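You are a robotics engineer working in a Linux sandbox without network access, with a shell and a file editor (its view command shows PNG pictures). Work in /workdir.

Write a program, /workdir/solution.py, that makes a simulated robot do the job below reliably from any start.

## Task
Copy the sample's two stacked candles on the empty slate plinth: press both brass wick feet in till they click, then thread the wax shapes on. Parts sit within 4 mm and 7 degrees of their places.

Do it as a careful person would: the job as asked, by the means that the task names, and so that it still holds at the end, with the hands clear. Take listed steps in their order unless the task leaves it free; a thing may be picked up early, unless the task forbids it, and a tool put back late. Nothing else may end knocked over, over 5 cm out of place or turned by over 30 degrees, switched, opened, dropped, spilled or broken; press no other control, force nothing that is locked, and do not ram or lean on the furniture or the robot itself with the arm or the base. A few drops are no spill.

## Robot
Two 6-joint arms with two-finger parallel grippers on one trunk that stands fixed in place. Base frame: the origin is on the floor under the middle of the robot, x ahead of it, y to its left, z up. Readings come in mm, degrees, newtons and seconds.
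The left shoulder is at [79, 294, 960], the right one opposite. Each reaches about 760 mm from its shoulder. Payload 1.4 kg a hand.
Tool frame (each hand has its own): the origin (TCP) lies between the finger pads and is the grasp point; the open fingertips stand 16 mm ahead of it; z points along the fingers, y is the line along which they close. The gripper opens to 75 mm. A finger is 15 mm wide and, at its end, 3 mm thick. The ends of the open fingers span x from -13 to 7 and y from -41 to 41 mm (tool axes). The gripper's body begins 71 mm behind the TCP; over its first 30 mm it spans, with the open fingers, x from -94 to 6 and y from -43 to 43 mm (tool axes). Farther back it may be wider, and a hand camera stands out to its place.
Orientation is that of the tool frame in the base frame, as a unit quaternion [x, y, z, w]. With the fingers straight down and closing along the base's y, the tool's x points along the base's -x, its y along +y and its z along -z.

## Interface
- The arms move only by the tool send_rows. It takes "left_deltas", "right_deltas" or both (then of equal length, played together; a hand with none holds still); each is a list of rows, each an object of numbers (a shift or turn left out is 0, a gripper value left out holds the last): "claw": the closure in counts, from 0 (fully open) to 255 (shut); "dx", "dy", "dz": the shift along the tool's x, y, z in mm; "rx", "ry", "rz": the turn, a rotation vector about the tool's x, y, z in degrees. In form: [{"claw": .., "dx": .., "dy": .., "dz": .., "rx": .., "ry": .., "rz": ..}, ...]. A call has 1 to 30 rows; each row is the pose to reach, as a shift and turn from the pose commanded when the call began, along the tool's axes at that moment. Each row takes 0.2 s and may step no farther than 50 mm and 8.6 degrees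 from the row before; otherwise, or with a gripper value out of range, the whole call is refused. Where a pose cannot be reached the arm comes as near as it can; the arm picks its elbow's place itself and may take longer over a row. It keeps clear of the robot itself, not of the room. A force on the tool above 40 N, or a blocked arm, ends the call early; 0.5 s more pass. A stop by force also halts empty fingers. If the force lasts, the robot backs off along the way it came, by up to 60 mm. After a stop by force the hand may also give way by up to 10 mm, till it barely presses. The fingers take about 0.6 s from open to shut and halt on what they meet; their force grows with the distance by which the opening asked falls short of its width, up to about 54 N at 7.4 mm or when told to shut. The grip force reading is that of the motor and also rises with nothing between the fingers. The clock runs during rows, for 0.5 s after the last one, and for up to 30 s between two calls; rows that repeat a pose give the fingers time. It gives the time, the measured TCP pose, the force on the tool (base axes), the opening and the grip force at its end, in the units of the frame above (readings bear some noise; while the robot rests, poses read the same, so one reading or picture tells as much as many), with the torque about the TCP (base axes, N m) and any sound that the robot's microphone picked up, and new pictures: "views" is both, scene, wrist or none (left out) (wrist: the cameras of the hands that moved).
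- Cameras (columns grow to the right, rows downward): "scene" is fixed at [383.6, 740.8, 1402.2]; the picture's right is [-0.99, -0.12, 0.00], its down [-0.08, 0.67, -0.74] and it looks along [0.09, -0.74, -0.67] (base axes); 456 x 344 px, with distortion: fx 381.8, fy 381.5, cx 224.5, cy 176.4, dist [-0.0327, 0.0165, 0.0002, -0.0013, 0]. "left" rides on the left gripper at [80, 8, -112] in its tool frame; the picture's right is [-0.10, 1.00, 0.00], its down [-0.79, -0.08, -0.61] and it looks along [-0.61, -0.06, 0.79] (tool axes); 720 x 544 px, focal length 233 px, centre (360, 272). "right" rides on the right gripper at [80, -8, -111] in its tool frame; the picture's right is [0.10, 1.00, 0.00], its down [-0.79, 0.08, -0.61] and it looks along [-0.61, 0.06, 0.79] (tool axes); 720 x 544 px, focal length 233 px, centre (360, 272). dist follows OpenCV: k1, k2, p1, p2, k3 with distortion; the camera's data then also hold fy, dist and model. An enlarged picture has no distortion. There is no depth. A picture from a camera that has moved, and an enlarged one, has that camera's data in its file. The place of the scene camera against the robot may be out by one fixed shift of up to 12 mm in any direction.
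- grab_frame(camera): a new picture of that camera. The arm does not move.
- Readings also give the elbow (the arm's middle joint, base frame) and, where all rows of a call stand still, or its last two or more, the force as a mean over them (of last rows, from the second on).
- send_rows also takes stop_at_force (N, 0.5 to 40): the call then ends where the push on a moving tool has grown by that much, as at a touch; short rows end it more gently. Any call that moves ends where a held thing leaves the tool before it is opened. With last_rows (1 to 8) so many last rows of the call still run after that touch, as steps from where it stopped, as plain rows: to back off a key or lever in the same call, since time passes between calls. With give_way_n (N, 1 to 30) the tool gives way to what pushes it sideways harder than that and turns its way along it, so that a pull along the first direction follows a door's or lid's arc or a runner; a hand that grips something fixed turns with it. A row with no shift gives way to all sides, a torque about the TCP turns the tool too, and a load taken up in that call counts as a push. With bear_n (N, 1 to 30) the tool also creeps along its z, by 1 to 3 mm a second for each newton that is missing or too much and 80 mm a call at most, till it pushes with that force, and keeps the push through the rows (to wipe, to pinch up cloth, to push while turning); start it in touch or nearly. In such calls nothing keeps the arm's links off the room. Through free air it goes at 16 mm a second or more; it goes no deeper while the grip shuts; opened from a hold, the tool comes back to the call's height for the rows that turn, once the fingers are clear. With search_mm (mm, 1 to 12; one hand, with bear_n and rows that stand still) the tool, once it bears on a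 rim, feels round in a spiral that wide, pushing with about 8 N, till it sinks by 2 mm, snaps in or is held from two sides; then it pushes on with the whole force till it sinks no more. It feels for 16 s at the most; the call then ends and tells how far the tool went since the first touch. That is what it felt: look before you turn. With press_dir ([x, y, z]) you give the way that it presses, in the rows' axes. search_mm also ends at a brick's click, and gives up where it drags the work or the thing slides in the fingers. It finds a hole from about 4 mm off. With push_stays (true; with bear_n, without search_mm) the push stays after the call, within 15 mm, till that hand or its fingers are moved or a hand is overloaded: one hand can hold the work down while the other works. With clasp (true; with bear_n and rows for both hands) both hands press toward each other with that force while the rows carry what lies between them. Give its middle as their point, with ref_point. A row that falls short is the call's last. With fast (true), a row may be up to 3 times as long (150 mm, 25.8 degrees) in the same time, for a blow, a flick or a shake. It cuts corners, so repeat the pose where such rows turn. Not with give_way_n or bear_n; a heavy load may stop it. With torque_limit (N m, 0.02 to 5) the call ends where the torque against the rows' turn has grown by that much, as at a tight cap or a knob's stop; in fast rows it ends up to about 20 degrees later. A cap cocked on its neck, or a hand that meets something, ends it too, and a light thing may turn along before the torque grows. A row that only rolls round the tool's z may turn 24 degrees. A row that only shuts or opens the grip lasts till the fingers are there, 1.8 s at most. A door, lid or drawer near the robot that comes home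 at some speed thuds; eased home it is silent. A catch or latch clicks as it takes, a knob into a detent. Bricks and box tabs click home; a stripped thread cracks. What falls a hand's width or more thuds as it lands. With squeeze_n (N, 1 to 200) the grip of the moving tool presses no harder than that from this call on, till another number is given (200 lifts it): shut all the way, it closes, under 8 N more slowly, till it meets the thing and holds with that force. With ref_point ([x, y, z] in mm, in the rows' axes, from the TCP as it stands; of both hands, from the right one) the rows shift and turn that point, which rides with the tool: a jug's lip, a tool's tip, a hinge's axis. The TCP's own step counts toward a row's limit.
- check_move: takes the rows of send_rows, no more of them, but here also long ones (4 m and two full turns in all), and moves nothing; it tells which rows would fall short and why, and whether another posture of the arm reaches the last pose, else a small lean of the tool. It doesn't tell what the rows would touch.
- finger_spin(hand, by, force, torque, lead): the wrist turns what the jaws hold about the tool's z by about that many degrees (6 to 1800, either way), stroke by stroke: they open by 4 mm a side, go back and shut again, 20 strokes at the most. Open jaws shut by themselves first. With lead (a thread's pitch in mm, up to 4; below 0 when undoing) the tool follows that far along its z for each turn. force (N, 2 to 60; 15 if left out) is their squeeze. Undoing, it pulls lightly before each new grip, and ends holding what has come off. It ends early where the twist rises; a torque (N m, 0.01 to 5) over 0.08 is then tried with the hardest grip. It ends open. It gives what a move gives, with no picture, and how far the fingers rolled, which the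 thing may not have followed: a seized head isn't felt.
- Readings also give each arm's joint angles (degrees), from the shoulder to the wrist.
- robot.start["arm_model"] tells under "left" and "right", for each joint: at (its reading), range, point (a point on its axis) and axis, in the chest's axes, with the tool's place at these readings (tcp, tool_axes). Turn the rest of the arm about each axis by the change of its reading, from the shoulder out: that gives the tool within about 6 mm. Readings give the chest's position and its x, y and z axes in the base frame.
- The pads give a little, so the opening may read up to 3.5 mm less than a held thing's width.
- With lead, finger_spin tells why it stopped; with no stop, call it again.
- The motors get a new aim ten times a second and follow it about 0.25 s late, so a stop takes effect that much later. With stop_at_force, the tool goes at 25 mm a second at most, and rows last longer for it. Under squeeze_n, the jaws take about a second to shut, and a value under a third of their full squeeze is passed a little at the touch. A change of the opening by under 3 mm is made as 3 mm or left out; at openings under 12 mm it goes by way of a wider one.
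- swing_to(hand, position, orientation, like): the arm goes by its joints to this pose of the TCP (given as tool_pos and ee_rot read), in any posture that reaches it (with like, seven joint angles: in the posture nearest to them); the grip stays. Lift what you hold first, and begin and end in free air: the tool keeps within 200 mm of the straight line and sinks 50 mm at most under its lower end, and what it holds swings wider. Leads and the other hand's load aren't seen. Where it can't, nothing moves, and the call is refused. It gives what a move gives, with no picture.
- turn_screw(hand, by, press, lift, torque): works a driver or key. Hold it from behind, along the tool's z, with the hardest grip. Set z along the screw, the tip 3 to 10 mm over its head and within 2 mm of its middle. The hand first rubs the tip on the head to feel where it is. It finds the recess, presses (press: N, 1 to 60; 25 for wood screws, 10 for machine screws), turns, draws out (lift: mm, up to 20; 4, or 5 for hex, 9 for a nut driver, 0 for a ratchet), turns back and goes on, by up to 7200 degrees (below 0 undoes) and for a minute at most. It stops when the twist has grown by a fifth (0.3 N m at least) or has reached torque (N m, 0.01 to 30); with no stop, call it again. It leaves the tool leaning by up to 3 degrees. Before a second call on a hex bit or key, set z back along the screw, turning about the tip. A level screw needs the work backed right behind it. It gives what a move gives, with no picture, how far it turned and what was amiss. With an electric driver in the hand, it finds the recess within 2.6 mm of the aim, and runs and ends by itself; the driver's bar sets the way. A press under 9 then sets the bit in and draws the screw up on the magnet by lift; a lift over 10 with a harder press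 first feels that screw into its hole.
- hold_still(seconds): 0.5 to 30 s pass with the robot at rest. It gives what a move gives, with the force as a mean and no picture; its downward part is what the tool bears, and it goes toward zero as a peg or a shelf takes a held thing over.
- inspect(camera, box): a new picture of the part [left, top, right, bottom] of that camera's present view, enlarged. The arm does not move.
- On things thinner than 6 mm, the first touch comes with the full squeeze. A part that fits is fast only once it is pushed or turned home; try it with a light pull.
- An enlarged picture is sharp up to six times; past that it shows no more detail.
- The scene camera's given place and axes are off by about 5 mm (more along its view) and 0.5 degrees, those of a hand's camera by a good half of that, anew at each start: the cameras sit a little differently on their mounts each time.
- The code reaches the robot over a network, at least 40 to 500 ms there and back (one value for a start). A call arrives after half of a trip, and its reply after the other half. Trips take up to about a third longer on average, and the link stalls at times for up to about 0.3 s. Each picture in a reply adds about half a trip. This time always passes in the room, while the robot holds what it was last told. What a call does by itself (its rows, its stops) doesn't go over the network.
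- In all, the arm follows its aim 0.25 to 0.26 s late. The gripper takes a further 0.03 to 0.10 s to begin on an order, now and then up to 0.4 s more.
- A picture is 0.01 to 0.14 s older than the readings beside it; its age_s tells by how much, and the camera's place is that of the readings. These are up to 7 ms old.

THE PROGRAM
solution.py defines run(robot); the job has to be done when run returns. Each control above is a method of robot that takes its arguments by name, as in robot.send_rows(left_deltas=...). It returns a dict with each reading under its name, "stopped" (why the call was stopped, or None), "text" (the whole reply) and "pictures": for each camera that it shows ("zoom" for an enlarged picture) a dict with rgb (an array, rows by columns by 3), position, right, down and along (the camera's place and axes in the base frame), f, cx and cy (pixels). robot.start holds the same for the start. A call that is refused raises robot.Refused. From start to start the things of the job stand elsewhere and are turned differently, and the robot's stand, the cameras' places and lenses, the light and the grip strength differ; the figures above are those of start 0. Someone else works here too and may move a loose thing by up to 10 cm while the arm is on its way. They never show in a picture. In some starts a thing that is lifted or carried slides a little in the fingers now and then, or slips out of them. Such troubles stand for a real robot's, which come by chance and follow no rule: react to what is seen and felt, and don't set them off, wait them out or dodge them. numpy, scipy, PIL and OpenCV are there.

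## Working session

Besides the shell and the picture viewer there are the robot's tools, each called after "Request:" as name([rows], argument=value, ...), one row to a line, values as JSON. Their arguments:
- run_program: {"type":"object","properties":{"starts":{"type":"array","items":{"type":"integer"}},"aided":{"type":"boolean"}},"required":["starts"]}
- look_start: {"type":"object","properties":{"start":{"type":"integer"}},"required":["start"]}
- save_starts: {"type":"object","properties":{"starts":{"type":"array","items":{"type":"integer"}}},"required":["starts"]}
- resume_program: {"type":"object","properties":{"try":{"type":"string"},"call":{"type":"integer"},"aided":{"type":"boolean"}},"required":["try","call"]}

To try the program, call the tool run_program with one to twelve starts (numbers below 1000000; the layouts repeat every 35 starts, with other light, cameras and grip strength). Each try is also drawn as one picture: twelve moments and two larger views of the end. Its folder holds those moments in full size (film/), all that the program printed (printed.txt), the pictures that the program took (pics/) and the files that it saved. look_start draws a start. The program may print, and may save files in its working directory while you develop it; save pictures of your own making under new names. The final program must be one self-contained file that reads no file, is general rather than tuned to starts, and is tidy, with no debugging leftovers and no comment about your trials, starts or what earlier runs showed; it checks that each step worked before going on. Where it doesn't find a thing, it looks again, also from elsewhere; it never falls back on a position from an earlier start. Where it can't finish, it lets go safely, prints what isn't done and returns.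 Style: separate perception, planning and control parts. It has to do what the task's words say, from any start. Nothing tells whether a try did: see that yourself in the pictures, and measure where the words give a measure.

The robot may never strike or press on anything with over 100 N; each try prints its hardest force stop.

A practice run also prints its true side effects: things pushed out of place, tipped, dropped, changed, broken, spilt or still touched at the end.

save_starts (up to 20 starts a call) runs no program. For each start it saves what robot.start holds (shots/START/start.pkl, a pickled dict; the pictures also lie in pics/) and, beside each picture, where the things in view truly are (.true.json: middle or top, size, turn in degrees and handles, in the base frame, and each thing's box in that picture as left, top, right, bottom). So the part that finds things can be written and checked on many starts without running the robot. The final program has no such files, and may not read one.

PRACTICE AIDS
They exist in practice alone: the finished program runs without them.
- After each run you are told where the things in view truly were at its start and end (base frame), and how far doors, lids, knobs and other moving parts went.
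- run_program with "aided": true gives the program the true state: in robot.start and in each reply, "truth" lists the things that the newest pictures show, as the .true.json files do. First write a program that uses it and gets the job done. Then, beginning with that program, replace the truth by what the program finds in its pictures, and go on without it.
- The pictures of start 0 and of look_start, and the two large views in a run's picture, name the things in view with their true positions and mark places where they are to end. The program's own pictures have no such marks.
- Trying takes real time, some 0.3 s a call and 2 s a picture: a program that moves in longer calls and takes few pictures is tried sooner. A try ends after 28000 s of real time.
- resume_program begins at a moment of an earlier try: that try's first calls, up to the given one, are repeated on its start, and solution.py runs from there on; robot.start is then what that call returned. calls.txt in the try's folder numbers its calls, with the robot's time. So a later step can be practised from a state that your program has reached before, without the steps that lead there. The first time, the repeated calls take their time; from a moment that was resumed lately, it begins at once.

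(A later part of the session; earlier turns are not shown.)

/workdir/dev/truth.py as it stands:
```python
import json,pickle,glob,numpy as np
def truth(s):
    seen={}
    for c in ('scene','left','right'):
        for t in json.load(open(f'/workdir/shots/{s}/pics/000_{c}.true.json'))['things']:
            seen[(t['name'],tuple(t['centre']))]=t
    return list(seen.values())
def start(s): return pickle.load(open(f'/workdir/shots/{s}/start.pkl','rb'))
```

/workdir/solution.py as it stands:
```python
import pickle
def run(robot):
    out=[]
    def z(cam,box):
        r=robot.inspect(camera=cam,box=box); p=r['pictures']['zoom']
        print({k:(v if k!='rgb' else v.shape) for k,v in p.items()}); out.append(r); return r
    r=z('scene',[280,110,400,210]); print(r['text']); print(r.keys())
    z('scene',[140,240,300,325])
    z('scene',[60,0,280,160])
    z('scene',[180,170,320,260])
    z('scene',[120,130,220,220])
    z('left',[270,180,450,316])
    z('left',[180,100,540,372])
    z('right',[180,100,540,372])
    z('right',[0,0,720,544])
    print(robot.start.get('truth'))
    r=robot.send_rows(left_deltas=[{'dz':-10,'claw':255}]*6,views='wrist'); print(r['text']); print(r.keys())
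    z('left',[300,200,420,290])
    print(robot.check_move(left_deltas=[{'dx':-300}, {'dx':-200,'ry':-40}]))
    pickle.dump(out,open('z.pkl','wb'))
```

```bash
cd /workdir/runs/004_start32; ls -R . | head -70; cut -c1-700 printed.txt; cat calls.txt
```

```text
.:
calls.txt
film
film.png
pics
printed.txt
solution.py
z.pkl

./film:
00_0s.png
01_0s.png
02_0s.png
03_0s.png
04_0s.png
05_0s.png
06_3s.png
07_3s.png
08_3s.png
09_3s.png
10_3s.png
11_3s.png

./pics:
000_left.json
000_left.png
000_right.json
000_right.png
000_scene.json
000_scene.png
001_zoom.json
001_zoom.png
002_zoom.json
002_zoom.png
003_zoom.json
003_zoom.png
004_zoom.json
004_zoom.png
005_zoom.json
005_zoom.png
006_zoom.json
006_zoom.png
007_zoom.json
007_zoom.png
008_zoom.json
008_zoom.png
009_zoom.json
009_zoom.png
010_left.json
010_left.png
011_zoom.json
011_zoom.png
{'position': array([ 185.2, -662.2, 1070.1]), 'right': array([ 0.9414, -0.3374,  0.    ]), 'down': array([-0.0992, -0.2768, -0.9558]), 'along': array([ 0.3225,  0.8997, -0.2941]), 'f': 1545.7, 'cx': -172.3, 'cy': 230.2, 'age_s': 0.101, 'rgb': (347, 456, 3)}
3.45 times; it has an f, cx and cy of its own
dict_keys(['stopped', 'text', '3.45 times; it has an f, cx and cy of its own', 'truth', 'pictures'])
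{'position': array([ 185.2, -662.2, 1070.1]), 'right': array([ 0.9414, -0.3374,  0.    ]), 'down': array([-0.0992, -0.2768, -0.9558]), 'along': array([ 0.3225,  0.8997, -0.2941]), 'f': 1272.8, 'cx': 240.3, 'cy': -129.0, 'age_s': 0.048, 'rgb': (347, 456, 3)}
{'position': array([ 185.2, -662.2, 1070.1]), 'right': array([ 0.9414, -0.3374,  0.    ]), 'down': array([-0.0992, -0.2768, -0.9558]), 'along': array([ 0.3225,  0.8997, -0.2941]), 'f': 923.8, 'cx': 340.8, 'cy': 368.4, 'age_s': 0.071, 'rgb': (347, 456, 3)}
{'position': array([ 185.2, -662.2, 1070.1]), 'right': array([ 0.9414, -0.3374,  0.    ]), 'down': array([-0.0992, -0.2768, -0.9558]), 'along': array([ 0.3225,  0.8997, -0.2941]), 'f': 1457.7, 'cx': 144.5, 'cy': 47.4, 'age_s': 0.074, 'rgb': (347, 456, 3)}
{'position': array([ 185.2, -662.2, 1070.1]), 'right': array([ 0.9414, -0.3374,  0.    ]), 'down': array([-0.0992, -0.2768, -0.9558]), 'along': array([ 0.3225,  0.8997, -0.2941]), 'f': 1726.1, 'cx': 437.8, 'cy': 178.7, 'age_s': 0.088, 'rgb': (347, 456, 3)}
{'position': array([ 213.9,  165.5, 1120.4]), 'right': array([ 0.0965,  0.9954, -0.0025]), 'down': array([ 0.7888, -0.0749,  0.6101]), 'along': array([ 0.6071, -0.0609, -0.7923]), 'f': 932.1, 'cx': 360.0, 'cy': 368.0, 'age_s': 0.047, 'rgb': (544, 720, 3)}
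{'position': array([ 213.9,  165.5, 1120.4]), 'right': array([ 0.0965,  0.9954, -0.0025]), 'down': array([ 0.7888, -0.0749,  0.6101]), 'along': array([ 0.6071, -0.0609, -0.7923]), 'f': 466.1, 'cx': 360.0, 'cy': 344.0, 'age_s': 0.037, 'rgb': (544, 720, 3)}
{'position': array([ 229.9, -131.4, 1072.8]), 'right': array([-0.099 ,  0.995 ,  0.0021]), 'down': array([0.7885, 0.0772, 0.6102]), 'along': array([ 0.607 ,  0.0621, -0.7922]), 'f': 466.1, 'cx': 360.0, 'cy': 344.0, 'age_s': 0.023, 'rgb': (544, 720, 3)}
{'position': array([ 229.9, -131.4, 1072.8]), 'right': array([-0.099 ,  0.995 ,  0.0021]), 'down': array([0.7885, 0.0772, 0.6102]), 'along': array([ 0.607 ,  0.0621, -0.7922]), 'f': 233.0, 'cx': 360.0, 'cy': 272.0, 'age_s': 0.046, 'rgb': (544, 720, 3)}
[{'name': 'empty slate plinth', 'centre': [429.0, 38.0, 750.0], 'size': [200.0, 96.0, 20.0], 'yaw': -93.0, 'tilt': 0, 'foot_top_z': [740.0, 760.0]}, {'name': 'red wax disc', 'centre': [324.0, 34.0, 748.0], 'size': [54.0, 54.0, 16.0], 'yaw': 78.0, 'tilt': 0, 'foot_top_z': [740.0, 756.0]}, {'name': 'cream wax rosette', 'centre': [379.0, 212.0, 749.0], 'size': [47.0, 47.0, 18.0], 'yaw': -90.0, 'tilt': 0, 'foot_top_z': [740.0, 758.0]}, {'name': 'green wax saucer', 'centre': [532.0, 36.0, 751.0], 'size': [50.0, 50.0, 22.0], 'yaw': -166.0, 'tilt': 0, 'foot_top_z': [740.0, 762.0]}, {'name': 'yellow wax disc', 'centre': [438.0, 334.0, 748.0], 'size': [54.0, 54.0, 16.0], 'yaw': 155.0, 'tilt': 0, 'foo
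t: 2.5
left_tool_pos: [293.4, 158.5, 1018.1]
left_ee_rot: [-0.001, 1.0, -0.001, -0.002]
left_ft_force: [-0.1, 0.3, -0.3]
left_mean force: [-0.6, 0.34, -0.33]
left_moment: [0.01, 0.0, 0.04]
left_gripper_width: 0.0
left_gripper_force: 37.6
left_joint angles: [26.9, 9.2, 0.0, 85.9, 84.9, 89.8, 27.1]
left_elbow: [115.8, 272.1, 1220.9]
right_tool_pos: [309.5, -122.2, 960.4]
right_ee_rot: [-0.002, 1.0, 0.002, -0.002]
right_ft_force: [1.0, -0.7, 0.2]
right_mean force: [0.11, 0.19, -0.01]
right_moment: [0.03, 0.04, 0.0]
right_gripper_width: 74.9
right_gripper_force: 0.1
right_joint angles: [31.1, 15.7, 0.0, 91.1, 73.2, 89.8, 30.9]
right_elbow: [137.9, -253.0, 1214.0]
left joints allow a turn about the tool's z of: [150.0, -90.0]
chest position: [0.1, -0.1, 960.1]
chest axes: [[1.0, 0.0, 0.0], [0.0, 1.0, 0.0], [0.0, 0.0, 1.0]]
dict_keys(['stopped', 'text', 't', 'left_tool_pos', 'left_ee_rot', 'left_ft_force', 'left_mean force', 'left_moment', 'left_gripper_width', 'left_gripper_force', 'left_joint angles', 'left_elbow', 'right_tool_pos', 'right_ee_rot', 'right_ft_force', 'right_mean force', 'right_moment', 'right_gripper_width', 'right_gripper_force', 'right_joint angles', 'right_elbow', "left joints allow a turn about the tool's z of", 'chest position', 'chest axes', 'truth', 'pictures'])
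{'position': array([ 213. ,  165.9, 1130.3]), 'right': array([ 0.0966,  0.9953, -0.0028]), 'down': array([ 0.7888, -0.0749,  0.6102]), 'along': array([ 0.6071, -0.0611, -0.7922]), 'f': 1398.2, 'cx': 360.0, 'cy': 434.0, 'age_s': 0.044, 'rgb': (544, 720, 3)}
{'stopped': None, 'text': 'left hand would fall short: row 1, 2 (row 1: joint 4 at its end (1 is at the shoulder); short by 247.0 mm and 0.0 degrees; another posture of the arm reaches the last pose)', 'left hand would fall short': 'row 1, 2 (row 1: joint 4 at its end (1 is at the shoulder); short by 247.0 mm and 0.0 degrees; another posture of the arm reaches the last pose)', 'truth': [{'name': 'empty slate plinth', 'centre': [429.0, 38.0, 750.0], 'size': [200.0, 96.0, 20.0], 'yaw': -93.0, 'tilt': 0, 'foot_top_z': [740.0, 760.0]}, {'name': 'red wax disc', 'centre': [324.0, 34.0, 748.0], 'size': [54.0, 54.0, 16.0], 'yaw': 78.0, 'tilt': 0, 'foot_top_z': [740.0, 756.0]}, {'name': 'cream wax ro
1 0.1 s inspect
2 0.1 s inspect
3 0.2 s inspect
4 0.3 s inspect
5 0.4 s inspect
6 0.5 s inspect
7 0.6 s inspect
8 0.7 s inspect
9 0.8 s inspect
10 2.5 s send_rows
11 2.6 s inspect
12 2.7 s check_move
```

View /workdir/runs/004_start32/film.png

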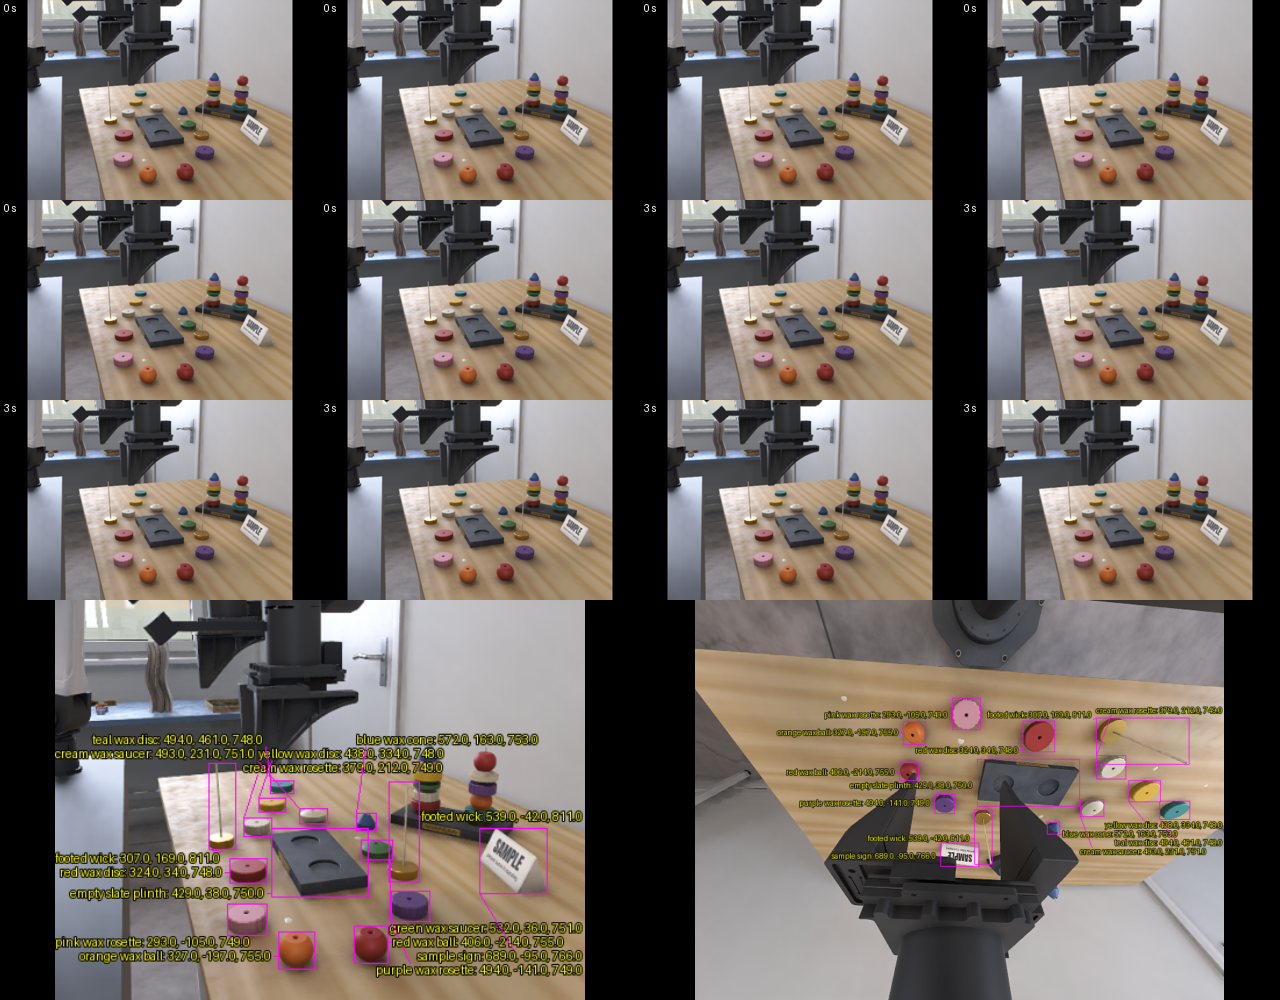

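```bash
cd /workdir/dev && cat > mont.py <<'E'
import sys,cv2,numpy as np
def mont(ims,cols,out,w=None,labels=None):
    if w: ims=[cv2.resize(i,(w,int(round(w*ims[0].shape[0]/ims[0].shape[1]))),interpolation=cv2.INTER_AREA if w<i.shape[1] else cv2.INTER_CUBIC) for i in ims]
    ims=[np.ascontiguousarray(i) for i in ims]
    if labels:
        for i,l in zip(ims,labels):
            cv2.putText(i,str(l),(4,16),0,0.5,(0,0,0),3);cv2.putText(i,str(l),(4,16),0,0.5,(0,255,255),1)
    while len(ims)%cols: ims.append(ims[0]*0)
    cv2.imwrite(out,np.vstack([np.hstack(ims[i:i+cols]) for i in range(0,len(ims),cols)]))
if __name__=='__main__':
    fs=sys.argv[4:]
    mont([cv2.imread(f) for f in fs],int(sys.argv[2]),sys.argv[1],int(sys.argv[3]),[f.split('/')[-1][:-4] for f in fs])
E
python3 mont.py a.png 2 800 ../runs/004_start32/pics/00[1-4]_zoom.png; python3 mont.py b.png 2 720 ../runs/004_start32/pics/00[678]_zoom.png ../runs/004_start32/pics/011_zoom.png
```

```text
(no output)
```

View /workdir/dev/a.png

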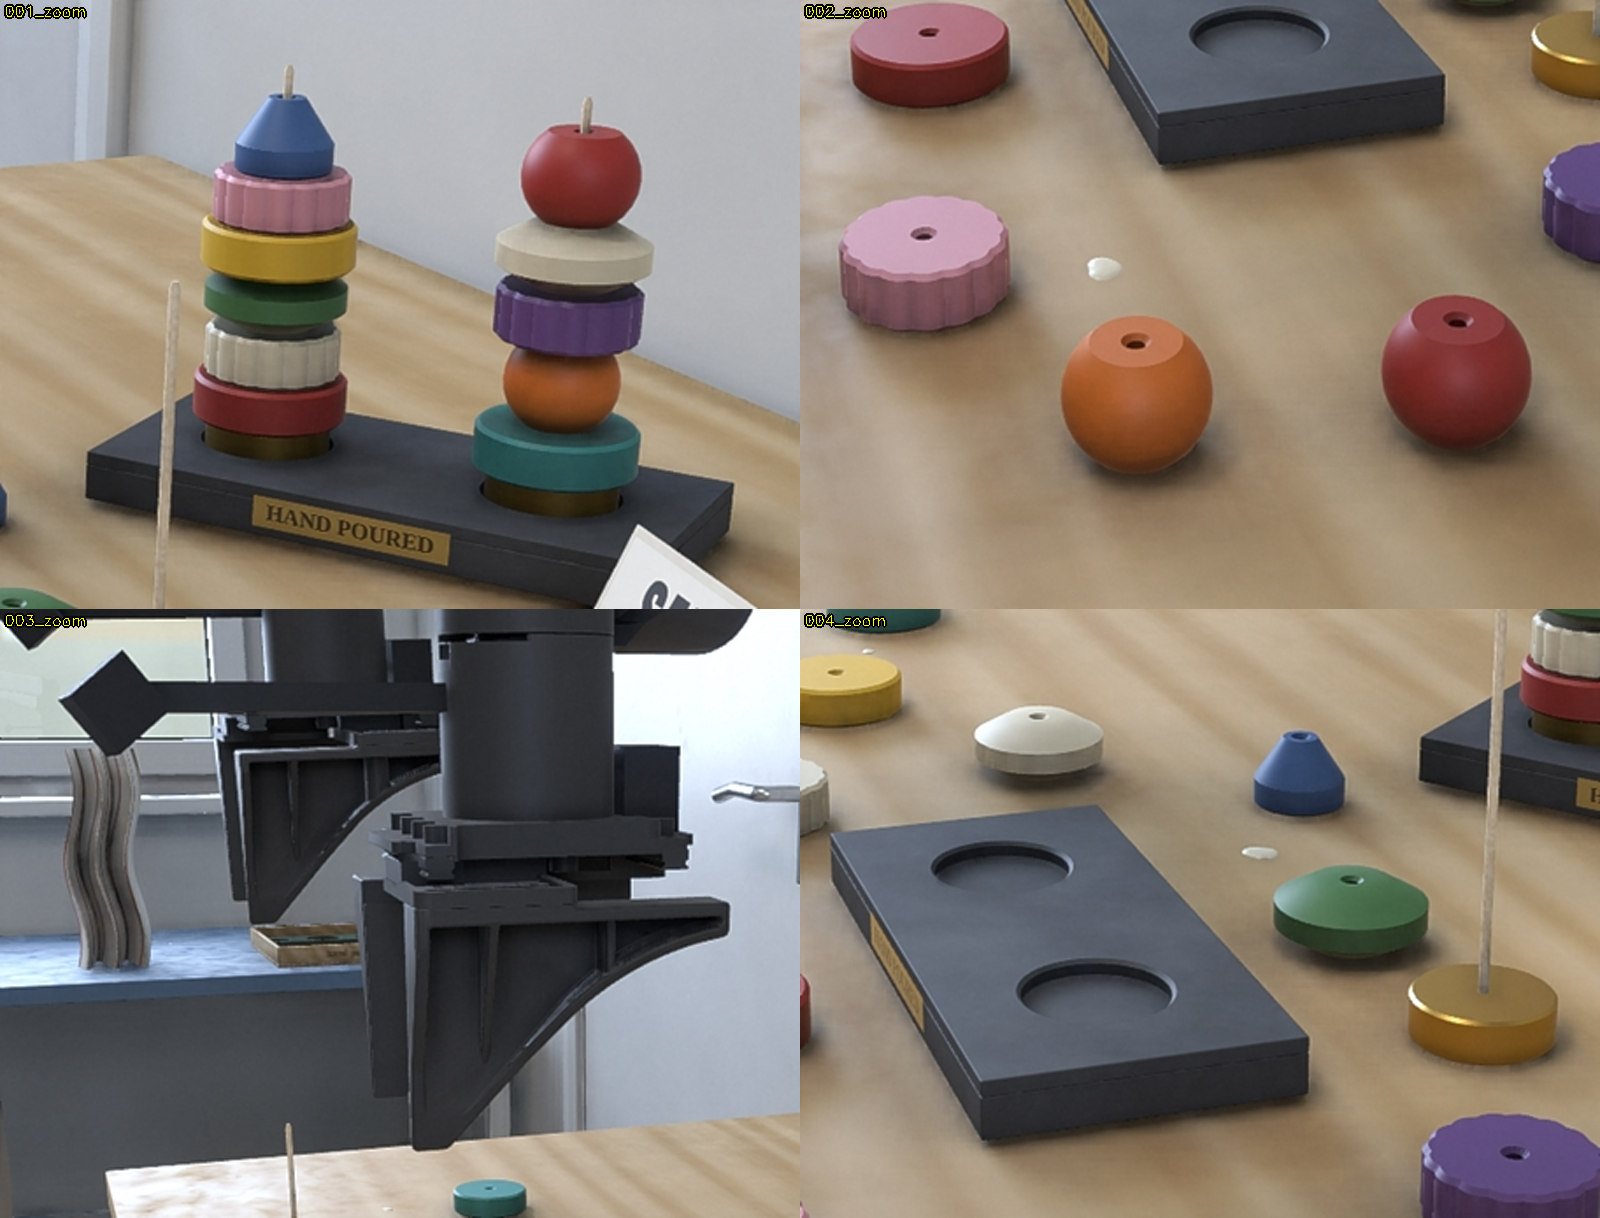

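View /workdir/dev/b.png

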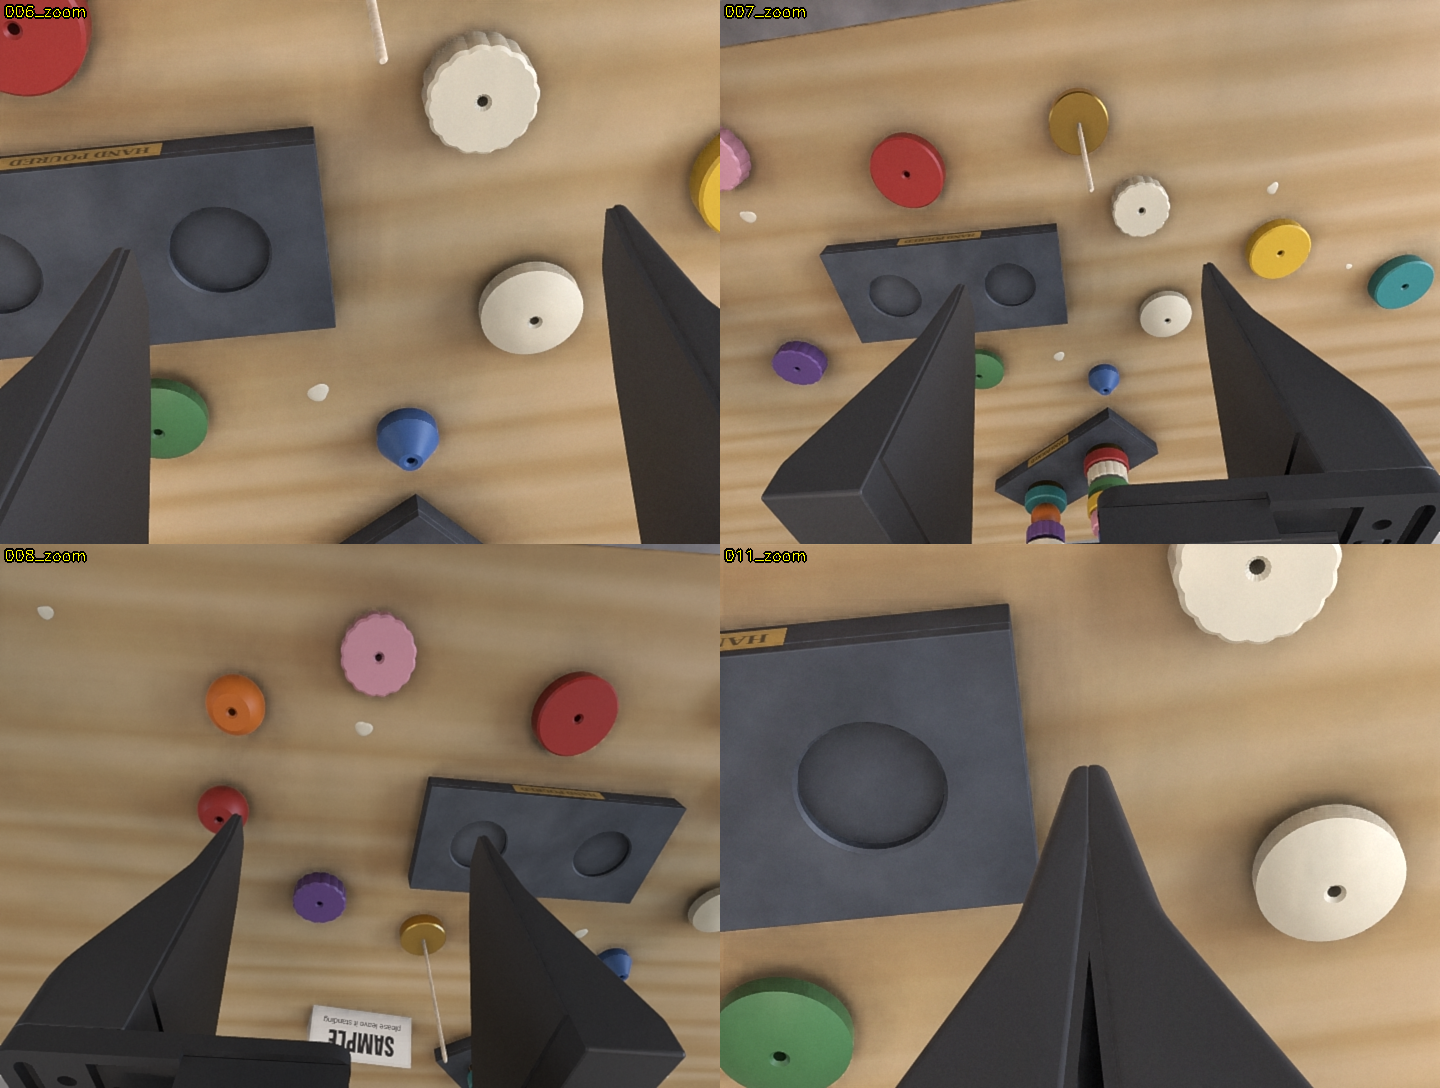

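```bash
cd /workdir/dev && cat > geo.py <<'E'
from truth import *
for s in (0,1,2,5,9):
  for side in ('left','right'):
    m=start(s)['arm_model'][side]; P=np.array(m['point']);A=np.array(m['axis']);T=np.array(m['tool_axes']);q=m['at']
    tcp=np.array(m['tcp'])
    # wrist
    t=np.linalg.lstsq(np.c_[A[5],-A[6]],P[6]-P[5],rcond=None)[0]; W=P[5]+t[0]*A[5]
    r=lambda p:np.hypot(*(p-P[0])[:2])
    fa=np.degrees(np.arctan2(r(P[4])-r(P[3]),P[4][2]-P[3][2]))
    print(side,P[0],round(r(P[1]),2),P[1][2],np.round([np.linalg.norm(P[3]-P[1]),np.linalg.norm(P[4]-P[3]),np.linalg.norm(W-P[4]),fa-q[1]-q[3]],2),np.round(T@(tcp-W),2),np.round(T.T@(tcp-W),2),np.round((W-P[0])@A[1],2))
E
python3 geo.py
cat > kin.py <<'E'
import numpy as np
from scipy.spatial.transform import Rotation as Rot
BASE={'left':np.array([60,300,960.]),'right':np.array([60,-300,960.])}
L0,L1,L2,L3,BEND=20.,264.,252.24,74.0,13.76
WT=np.array([44.6,0,166.0])
LIM=np.array([[-148,173],[-88,118],[2,175],[-88,88],[2,178],[-118,118.]])
def rz(a): return Rot.from_euler('z',a,degrees=True).as_matrix()
def ry(a): return Rot.from_euler('y',a,degrees=True).as_matrix()
def rx(a): return Rot.from_euler('x',a,degrees=True).as_matrix()
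def fk(side,q):
    s=-1 if side=='left' else 1
    R=rz(s*q[0]); p=BASE[side]+R@[L0,0,0]
    p=p+R@ry(q[1])@[0,0,L1]+R@ry(q[1]+q[2]-BEND)@[0,0,L2]
    R=R@ry(q[1]+q[2]+q[3]); p=p+R@[0,0,L3]
    R=R@rx(s*(q[4]-90))@rz(s*q[5])
    return p+R@WT,R
def ik(side,p,R):
    s=-1 if side=='left' else 1
    w=p-R@WT-BASE[side]; a=np.degrees(np.arctan2(w[1],w[0]))
    M=rz(-a)@R
    pitch=np.degrees(np.arctan2(M[0,2],M[2,2]))%360; yaw=-np.degrees(np.arcsin(M[1,2])); roll=np.degrees(np.arctan2(M[1,0],M[1,1]))
    r=np.hypot(w[0],w[1])-L0-L3*np.sin(np.radians(pitch)); h=w[2]-L3*np.cos(np.radians(pitch))
    c=(r*r+h*h-L1*L1-L2*L2)/(2*L1*L2)
    if abs(c)>1: return None
    e=np.arccos(c); sh=np.degrees(np.arctan2(r,h)-np.arctan2(L2*np.sin(e),L1+L2*np.cos(e))); e=np.degrees(e)+BEND
    return np.array([s*a,sh,e,pitch-sh-e,90+s*yaw,s*roll])
def att(az,tilt): return rz(az)@ry(180-tilt)
def ok(q,m=4,el=35): return q is not None and (q>LIM[:,0]+m).all() and (q<LIM[:,1]-m).all() and q[2]>el
E
cat > reach.py <<'E'
from truth import *
from kin import *
for s in (0,1,2):
  d=start(s)
  for side in BASE:
    q=np.delete(d['arm_model'][side]['at'],2); p,R=fk(side,q); print(np.round(p-d[side+'_tool_pos'],2),np.round(Rot.from_matrix(R.T@Rot.from_quat(d[side+'_ee_rot']).as_matrix()).as_rotvec(degrees=True),2),np.round(ik(side,p,R)-q,3))
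def mint(side,xy,zs):
    for t in range(-20,75,5):
        b=np.degrees(np.arctan2(*(np.array(xy)-BASE[side][:2])[::-1]))
        for az in range(-120,121,15):
            if all(ok(ik(side,np.r_[xy,z],att(b+az,t))) for z in zs): return t
    return 99
for s in range(35):
    T=truth(s); pl=T[0]; c=np.array(pl['centre'][:2]); u=np.array([np.cos(np.radians(pl['yaw'])),np.sin(np.radians(pl['yaw']))])
    print(s,'sock',[(mint('left',c+k*48*u,[780,940]),mint('right',c+k*48*u,[780,940])) for k in(-1,1)],' '.join('%d/%d'%(mint('left',t['centre'][:2],[755,830]),mint('right',t['centre'][:2],[755,830])) for t in T[1:14]))
E
python3 reach.py
```

```text
left [ 60.  300.  -40.9] 19.99 0.0 [264.   252.25  73.95 -13.75] [ 4.4000e+01 -4.0000e-02  1.6636e+02] [ 4.5530e+01 -4.0000e-02  1.6595e+02] -0.02
right [  60.  -300.   -40.9] 19.99 0.0 [264.01 252.2   73.92 -13.75] [4.4010e+01 6.0000e-02 1.6632e+02] [4.5040e+01 5.0000e-02 1.6605e+02] -0.04
left [ 60.  300.  -40.9] 20.0 0.0 [264.   252.22  73.97 -13.75] [ 4.4000e+01 -8.0000e-02  1.6636e+02] [ 4.8570e+01 -8.0000e-02  1.6508e+02] 0.03
right [  60.  -300.   -40.9] 19.99 0.0 [264.   252.32  73.99 -13.78] [4.4000e+01 4.0000e-02 1.6636e+02] [4.5730e+01 4.0000e-02 1.6589e+02] -0.03
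left [ 60.  300.  -40.9] 20.04 0.0 [264.02 252.26  73.96 -13.76] [ 4.392e+01 -5.000e-02  1.663e+02] [ 4.4350e+01 -5.0000e-02  1.6618e+02] -0.03
right [  60.  -300.   -40.9] 20.0 0.0 [263.96 252.25  74.07 -13.77] [ 4.4020e+01 -1.0000e-01  1.6629e+02] [ 4.3690e+01 -1.0000e-01  1.6637e+02] 0.04
left [ 60.  300.  -40.9] 20.0 0.0 [263.97 252.34  73.98 -13.77] [ 4.4010e+01 -6.0000e-02  1.6628e+02] [ 4.2980e+01 -6.0000e-02  1.6655e+02] 0.04
right [  60.  -300.   -40.9] 20.0 0.0 [264.04 252.24  73.94 -13.75] [4.400e+01 3.000e-02 1.663e+02] [4.5790e+01 4.0000e-02 1.6582e+02] -0.02
left [ 60.  300.  -40.9] 20.02 0.0 [264.03 252.21  74.   -13.76] [ 4.4050e+01 -1.0000e-02  1.6633e+02] [ 4.4950e+01 -3.0000e-02  1.6608e+02] 0.04
right [  60.  -300.   -40.9] 19.96 0.0 [264.02 252.23  73.97 -13.76] [4.401e+01 5.000e-02 1.663e+02] [4.6010e+01 5.0000e-02 1.6576e+02] 0.0
[-0.5   0.02  0.34] [ 0.02  0.08 -0.04] [-0. -0.  0. -0.  0. -0.]
[-0.76 -0.12  0.27] [-0.06  0.05 -0.05] [0. 0. 0. 0. 0. 0.]
[-0.59  0.02  0.28] [0.02 0.02 0.04] [-0. -0.  0. -0.  0. -0.]
[-0.76 -0.23  0.47] [0.   0.03 0.03] [-0. -0.  0. -0.  0.  0.]
[-0.66  0.16  0.25] [-0.03  0.03  0.08] [-0. -0.  0. -0.  0.  0.]
[-0.56 -0.06  0.24] [ 0.07 -0.06 -0.05] [ 0. -0.  0. -0.  0. -0.]
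0 sock [(-20, 40), (-20, -20)] 99/-20 -20/45 50/-20 -20/99 -20/-20 -20/99 -20/-20 50/-20 45/25 -20/55 45/-20 35/99 55/55
1 sock [(-20, 60), (30, 45)] 60/-20 -20/50 -20/-20 30/99 -20/-20 -20/99 -20/99 45/30 -20/-20 -20/-20 60/50 -20/99 70/-20
2 sock [(-20, 30), (-20, -20)] -20/-20 -20/35 45/-20 -20/99 -20/-20 -20/99 -20/60 99/-20 -20/-20 -20/50 50/-20 -20/-20 30/-20
3 sock [(35, 99), (-20, 50)] 99/-20 -20/-20 -20/-20 -20/-20 40/-20 -20/55 -20/55 -20/-20 40/-20 -20/-20 99/-20 60/-20 -20/-20
4 sock [(40, 40), (30, 50)] 30/-20 -20/30 -20/-20 -20/99 -20/-20 -20/-20 -20/99 55/-20 25/-20 -20/99 40/-20 -20/55 99/-20
5 sock [(-20, -20), (-20, -20)] 40/-20 -20/35 50/-20 -20/99 -20/-20 -20/45 -20/99 99/-20 -20/-20 -20/-20 65/-20 -20/-20 45/-20
6 sock [(35, -20), (30, -20)] 99/-20 -20/-20 45/-20 -20/50 30/-20 -20/-20 -20/-20 99/-20 35/-20 -20/50 99/-20 -20/-20 45/-20
7 sock [(35, -20), (-20, -20)] 99/-20 -20/-20 99/35 45/50 40/-20 -20/-20 -20/40 45/35 40/-20 -20/99 65/-20 -20/35 60/-20
8 sock [(-20, -20), (-20, -20)] 99/-20 -20/-20 99/-20 -20/-20 -20/-20 -20/70 -20/30 60/-20 -20/-20 -20/70 99/-20 -20/70 35/-20
9 sock [(-20, 55), (-20, 40)] 50/-20 -20/50 25/35 -20/99 -20/-20 -20/65 -20/99 -20/-20 -20/-20 -20/-20 99/-20 -20/99 99/-20
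10 sock [(-20, 30), (-20, -20)] 99/-20 -20/50 30/-20 -20/99 -20/-20 45/50 -20/99 -20/40 30/-20 -20/50 55/-20 -20/60 -20/-20
11 sock [(-20, 45), (-20, 30)] 30/55 -20/45 60/-20 -20/65 -20/-20 45/99 -20/99 55/-20 -20/-20 -20/-20 99/-20 -20/60 50/-20
12 sock [(50, -20), (70, 30)] 99/-20 -20/-20 -20/-20 -20/99 40/-20 -20/35 -20/40 99/40 99/-20 40/45 60/-20 -20/-20 99/-20
13 sock [(-20, 30), (-20, 40)] 65/-20 -20/40 -20/-20 -20/-20 35/-20 -20/99 -20/99 45/-20 -20/-20 50/-20 99/-20 50/65 30/65
14 sock [(35, -20), (50, -20)] 50/-20 -20/30 -20/-20 -20/99 -20/-20 -20/-20 -20/40 30/-20 -20/-20 -20/-20 60/-20 -20/50 99/-20
15 sock [(-20, -20), (-20, -20)] 45/-20 -20/-20 35/-20 -20/30 -20/-20 -20/45 -20/65 30/-20 -20/-20 -20/99 70/-20 -20/-20 -20/-20
16 sock [(-20, -20), (-20, 35)] 50/35 -20/55 -20/-20 -20/99 -20/-20 -20/70 -20/99 30/45 -20/-20 -20/99 45/-20 -20/-20 -20/30
17 sock [(35, 40), (-20, 50)] -20/-20 -20/45 40/-20 -20/99 -20/-20 -20/-20 -20/99 -20/-20 -20/-20 -20/70 35/-20 -20/65 -20/40
18 sock [(-20, -20), (-20, -20)] -20/-20 -20/-20 50/-20 -20/50 -20/-20 -20/35 -20/65 30/-20 -20/-20 -20/65 99/-20 -20/-20 70/-20
19 sock [(-20, -20), (-20, -20)] 35/-20 -20/-20 99/-20 -20/-20 30/-20 -20/-20 -20/99 60/-20 35/-20 -20/30 -20/-20 -20/30 65/-20
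20 sock [(-20, -20), (-20, -20)] 40/-20 -20/35 -20/-20 -20/99 -20/-20 -20/50 -20/99 30/25 -20/-20 -20/40 30/-20 -20/55 -20/-20
21 sock [(-20, 40), (-20, -20)] 50/-20 -20/45 55/-20 -20/99 -20/-20 -20/99 -20/-20 99/-20 -20/-20 -20/99 55/-20 -20/-20 -20/-20
22 sock [(-20, 65), (-20, 45)] 40/45 -20/70 35/-20 -20/-20 -20/-20 40/99 -20/99 -20/-20 -20/-20 -20/99 35/-20 30/99 99/-20
23 sock [(-20, 55), (-20, 40)] 35/-20 -20/35 -20/-20 -20/99 -20/-20 -20/99 45/99 -20/60 -20/-20 -20/-20 -20/-20 -20/99 -20/-20
24 sock [(-20, 30), (-20, -20)] 55/40 -20/99 99/-20 35/99 -20/-20 -20/55 -20/-20 40/-20 30/-20 -20/45 60/-20 -20/99 45/-20
25 sock [(-20, -20), (-20, -20)] 35/-20 -20/-20 40/-20 -20/40 -20/-20 -20/-20 -20/55 99/-20 30/-20 25/-20 40/-20 -20/35 60/-20
26 sock [(35, -20), (50, -20)] 99/-20 -20/-20 99/-20 -20/55 45/-20 -20/-20 40/40 99/-20 65/-20 -20/50 99/-20 -20/-20 99/-20
27 sock [(-20, -20), (-20, -20)] 55/-20 -20/25 99/-20 -20/35 -20/-20 -20/40 -20/70 65/-20 -20/-20 30/30 -20/-20 25/-20 30/-20
28 sock [(-20, 55), (-20, 40)] 99/-20 -20/55 -20/-20 30/99 -20/-20 -20/99 -20/99 40/30 -20/-20 -20/-20 30/-20 -20/-20 35/-20
29 sock [(35, -20), (-20, -20)] 99/-20 -20/-20 70/-20 -20/40 40/-20 35/65 -20/-20 99/-20 55/-20 35/-20 60/-20 -20/40 -20/35
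30 sock [(-20, 35), (-20, 30)] -20/-20 -20/45 70/-20 -20/99 -20/-20 -20/55 -20/30 50/-20 -20/-20 -20/99 -20/-20 -20/-20 30/-20
31 sock [(30, 40), (50, 50)] 99/-20 -20/-20 99/-20 -20/45 45/-20 -20/-20 30/99 35/-20 50/-20 -20/70 25/-20 40/99 99/40
32 sock [(-20, -20), (-20, -20)] -20/-20 -20/35 -20/30 -20/99 -20/-20 -20/55 -20/99 -20/-20 35/-20 -20/55 35/-20 -20/-20 30/-20
33 sock [(-20, -20), (-20, -20)] -20/-20 -20/-20 40/-20 -20/70 -20/-20 -20/35 -20/55 35/-20 -20/-20 -20/35 60/-20 -20/99 -20/-20
34 sock [(50, -20), (30, -20)] 99/-20 -20/-20 99/45 -20/70 55/-20 -20/99 55/60 99/-20 99/-20 -20/30 99/40 -20/40 65/45
```

```bash
cd /workdir/dev && sed -i 's/WT=np.array(\[44.6,0,166.0\])/WT=np.array([44.0,0,166.32])/' kin.py && cat kin.py > ../solution.py && cat >> ../solution.py <<'E'
import pickle
class A:
    def __init__(s,robot,side,log):
        s.r=robot;s.side=side;s.log=log;d=robot.start
        s.p=np.array(d[side+'_tool_pos']);s.R=Rot.from_quat(d[side+'_ee_rot']).as_matrix()
    def send(s,poses,tag='',**k):
        for i in range(0,len(poses),30):
            rows=[]
            for p,R in poses[i:i+30]:
                d=s.R.T@(p-s.p);w=Rot.from_matrix(s.R.T@R).as_rotvec(degrees=True)
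                rows.append(dict(zip(('dx','dy','dz','rx','ry','rz'),map(float,np.r_[d,w]))))
            r=s.r.send_rows(**{s.side+'_deltas':rows},**k); s.p,s.R=p,R
            r.pop('truth',None)
            s.log.append(dict(side=s.side,p=p,R=R,r=r,tag=tag))
            if r['stopped']: print(r['text'])
        return r
    def go(s,p,R,**k):
        q0=ik(s.side,s.p,s.R);q1=ik(s.side,p,R)
        n=2
        while 1:
            P=[fk(s.side,q0+(q1-q0)*(1-np.cos(np.pi*i/n))/2) for i in range(n+1)]
            if all(np.linalg.norm(a[0]-b[0])<42 and np.degrees(Rot.from_matrix(a[1].T@b[1]).magnitude())<8 for a,b in zip(P,P[1:])): break
            n+=1
        P=[(np.r_[a[:2],max(a[2],950)],b) for a,b in P]
        return s.send(P[1:]+[(p,R)]*2,**k)
def run(robot):
    log=[];rng=np.random.default_rng(1)
    arms={k:A(robot,k,log) for k in BASE}
    park=lambda k:arms[k].go(np.array([230,540*(1 if k=='left' else -1),1010.]),att(50*(1 if k=='left' else -1),10))
    park('right');park('left')
    r=robot.grab_frame(camera='scene');log.append(dict(tag='scene',pic=r['pictures']['scene']))
    for k,a in arms.items():
        sg=1 if k=='left' else -1
        n=0
        while n<22:
            p=np.array([rng.uniform(280,620),sg*rng.uniform(-150,420),rng.uniform(955,1020)])
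            b=np.degrees(np.arctan2(*(p-BASE[k])[1::-1]))
            R=att(b+rng.uniform(-90,90),rng.uniform(-25,45))
            if not ok(ik(k,p,R),8,45): continue
            c=p+R@[80,0,-112];v=R@[-0.1,0,1];h=c+v*(740-c[2])/v[2]
            if not(280<h[0]<620 and abs(h[1])<300): continue
            n+=1
            a.go(p,R,tag='pose')
            r=robot.inspect(camera=k,box=[90,0,630,408]);log[-1]['pic']=r['pictures']['zoom']
        p=np.array([470,sg*80,990.]);R=att(-sg*25,45)
        a.go(p,R,tag='fine0')
        for ax in range(3):
            for d in [1,1,1,1,1,-1,-1,-1,-1,-1,-3,3]:
                p=p+np.eye(3)[ax]*d
                a.send([(p,R)],tag='fine')
        for i in range(3): a.send([(p,R)]*5,tag='fine')
        park(k)
    pickle.dump(log,open('log.pkl','wb'))
E
```

```text
(no output)
```

Request:
run_program(starts=[32,0,8])

```text
start 32: the program ran to its end; ended at 251 s after 174 calls; force stops 0; side effects: none; picture: runs/005_start32/film.png
truly, at the start (base frame, mm): empty slate plinth middle [429.0, 38.0, 750.0], turned -93.0 degrees; red wax disc middle [324.0, 34.0, 748.0], turned 78.0 degrees; cream wax rosette middle [379.0, 212.0, 749.0], turned -90.0 degrees; green wax saucer middle [532.0, 36.0, 751.0], turned -166.0 degrees; yellow wax disc middle [438.0, 334.0, 748.0], turned 155.0 degrees; pink wax rosette middle [293.0, -105.0, 749.0], turned -55.0 degrees; blue wax cone middle [572.0, 163.0, 753.0], turned 9.0 degrees; teal wax disc middle [494.0, 461.0, 748.0], turned -80.0 degrees; orange wax ball middle [327.0, -197.0, 755.0], turned -99.0 degrees; purple wax rosette middle [494.0, -141.0, 749.0], turned -79.0 degrees; cream wax saucer middle [493.0, 231.0, 751.0], turned -65.0 degrees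; red wax ball middle [406.0, -214.0, 755.0], turned 31.0 degrees; footed wick middle [307.0, 169.0, 811.0], turned -157.0 degrees; footed wick middle [539.0, -42.0, 811.0], turned -79.0 degrees; sample sign middle [689.0, -95.0, 766.0], turned -100.0 degrees
truly, at the end (base frame, mm): empty slate plinth middle [429.0, 38.0, 750.0], turned -93.0 degrees; red wax disc middle [324.0, 34.0, 748.0], turned 78.0 degrees; cream wax rosette middle [379.0, 212.0, 749.0], turned -90.0 degrees; green wax saucer middle [532.0, 36.0, 751.0], turned -166.0 degrees; yellow wax disc middle [438.0, 334.0, 748.0], turned 155.0 degrees; pink wax rosette middle [293.0, -105.0, 749.0], turned -55.0 degrees; blue wax cone middle [572.0, 163.0, 753.0], turned 9.0 degrees; teal wax disc middle [494.0, 461.0, 748.0], turned -80.0 degrees; orange wax ball middle [327.0, -197.0, 755.0], turned -99.0 degrees; purple wax rosette middle [494.0, -141.0, 749.0], turned -79.0 degrees; cream wax saucer middle [493.0, 231.0, 751.0], turned -65.0 degrees; red wax ball middle [406.0, -214.0, 755.0], turned 31.0 degrees; footed wick middle [307.0, 169.0, 811.0], turned -157.0 degrees; footed wick middle [539.0, -42.0, 811.0], turned -79.0 degrees

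start 0: the program ran to its end; ended at 261 s after 174 calls; force stops 0; side effects: none; picture: runs/005_start0/film.png
truly, at the start (base frame, mm): empty slate plinth middle [480.0, 70.0, 750.0], turned -90.0 degrees; red wax disc middle [510.0, -368.0, 748.0], turned -58.0 degrees; cream wax rosette middle [375.0, 274.0, 749.0], turned -124.0 degrees; green wax saucer middle [348.0, -302.0, 751.0], turned 148.0 degrees; yellow wax disc middle [494.0, 371.0, 748.0], turned 165.0 degrees; pink wax rosette middle [354.0, -57.0, 749.0], turned -65.0 degrees; blue wax cone middle [557.0, 274.0, 753.0], turned 159.0 degrees; teal wax disc middle [375.0, 75.0, 748.0], turned 88.0 degrees; orange wax ball middle [541.0, -153.0, 755.0], turned -56.0 degrees; purple wax rosette middle [588.0, -78.0, 749.0], turned -62.0 degrees; cream wax saucer middle [481.0, 240.0, 751.0], turned -34.0 degrees; red wax ball middle [470.0, -203.0, 755.0], turned 51.0 degrees; footed wick middle [673.0, 313.0, 811.0], turned 148.0 degrees; footed wick middle [673.0, -1.0, 811.0], turned -89.0 degrees
truly, at the end (base frame, mm): empty slate plinth middle [480.0, 70.0, 750.0], turned -90.0 degrees; red wax disc middle [510.0, -368.0, 748.0], turned -58.0 degrees; cream wax rosette middle [375.0, 274.0, 749.0], turned -124.0 degrees; green wax saucer middle [348.0, -302.0, 751.0], turned 148.0 degrees; yellow wax disc middle [494.0, 371.0, 748.0], turned 165.0 degrees; pink wax rosette middle [354.0, -57.0, 749.0], turned -65.0 degrees; blue wax cone middle [557.0, 274.0, 753.0], turned 159.0 degrees; teal wax disc middle [375.0, 75.0, 748.0], turned 88.0 degrees; orange wax ball middle [541.0, -153.0, 755.0], turned -56.0 degrees; purple wax rosette middle [588.0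, -78.0, 749.0], turned -62.0 degrees; cream wax saucer middle [481.0, 240.0, 751.0], turned -34.0 degrees; red wax ball middle [470.0, -203.0, 755.0], turned 51.0 degrees; footed wick middle [673.0, 313.0, 811.0], turned 148.0 degrees; footed wick middle [673.0, -1.0, 811.0], turned -89.0 degrees

start 8: the program ran to its end; ended at 251 s after 174 calls; force stops 0; side effects: none; picture: runs/005_start8/film.png
truly, at the start (base frame, mm): empty slate plinth middle [371.0, 10.0, 750.0], turned -7.0 degrees; red wax disc middle [420.0, -415.0, 748.0], turned 116.0 degrees; cream wax rosette middle [308.0, 208.0, 749.0], turned -74.0 degrees; green wax saucer middle [475.0, -313.0, 751.0], turned 155.0 degrees; yellow wax disc middle [390.0, 127.0, 748.0], turned -54.0 degrees; pink wax rosette middle [322.0, -94.0, 749.0], turned -83.0 degrees; blue wax cone middle [615.0, 162.0, 753.0], turned -68.0 degrees; teal wax disc middle [530.0, 48.0, 748.0], turned 31.0 degrees; orange wax ball middle [497.0, -244.0, 755.0], turned -97.0 degrees; purple wax rosette middle [426.0, -127.0, 749.0], turned -84.0 degrees; cream wax saucer middle [418.0, 333.0, 751.0], turned -162.0 degrees; red wax ball middle [612.0, -222.0, 755.0], turned 93.0 degrees; footed wick middle [506.0, 272.0, 811.0], turned -4.0 degrees; footed wick middle [527.0, -89.0, 811.0], turned 62.0 degrees; sample sign middle [679.0, -67.0, 766.0], turned -95.0 degrees
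truly, at the end (base frame, mm): empty slate plinth middle [371.0, 10.0, 750.0], turned -7.0 degrees; red wax disc middle [420.0, -415.0, 748.0], turned 116.0 degrees; cream wax rosette middle [308.0, 208.0, 749.0], turned -74.0 degrees; green wax saucer middle [475.0, -313.0, 751.0], turned 155.0 degrees; yellow wax disc middle [390.0, 127.0, 748.0], turned -54.0 degrees; pink wax rosette middle [322.0, -94.0, 749.0], turned -83.0 degrees; blue wax cone middle [615.0, 162.0, 753.0], turned -68.0 degrees; teal wax disc middle [530.0, 48.0, 748.0], turned 31.0 degrees; orange wax ball middle [497.0, -244.0, 755.0], turned -97.0 degrees; purple wax rosette middle [426.0, -127.0, 749.0], turned -84.0 degrees; cream wax saucer middle [418.0, 333.0, 751.0], turned -162.0 degrees; red wax ball middle [612.0, -222.0, 755.0], turned 93.0 degrees; footed wick middle [506.0, 272.0, 811.0], turned -4.0 degrees; footed wick middle [527.0, -89.0, 811.0], turned 62.0 degrees
```

```bash
ls /workdir/runs
```

```text
002_start1
004_start32
005_start0
005_start32
005_start8
```

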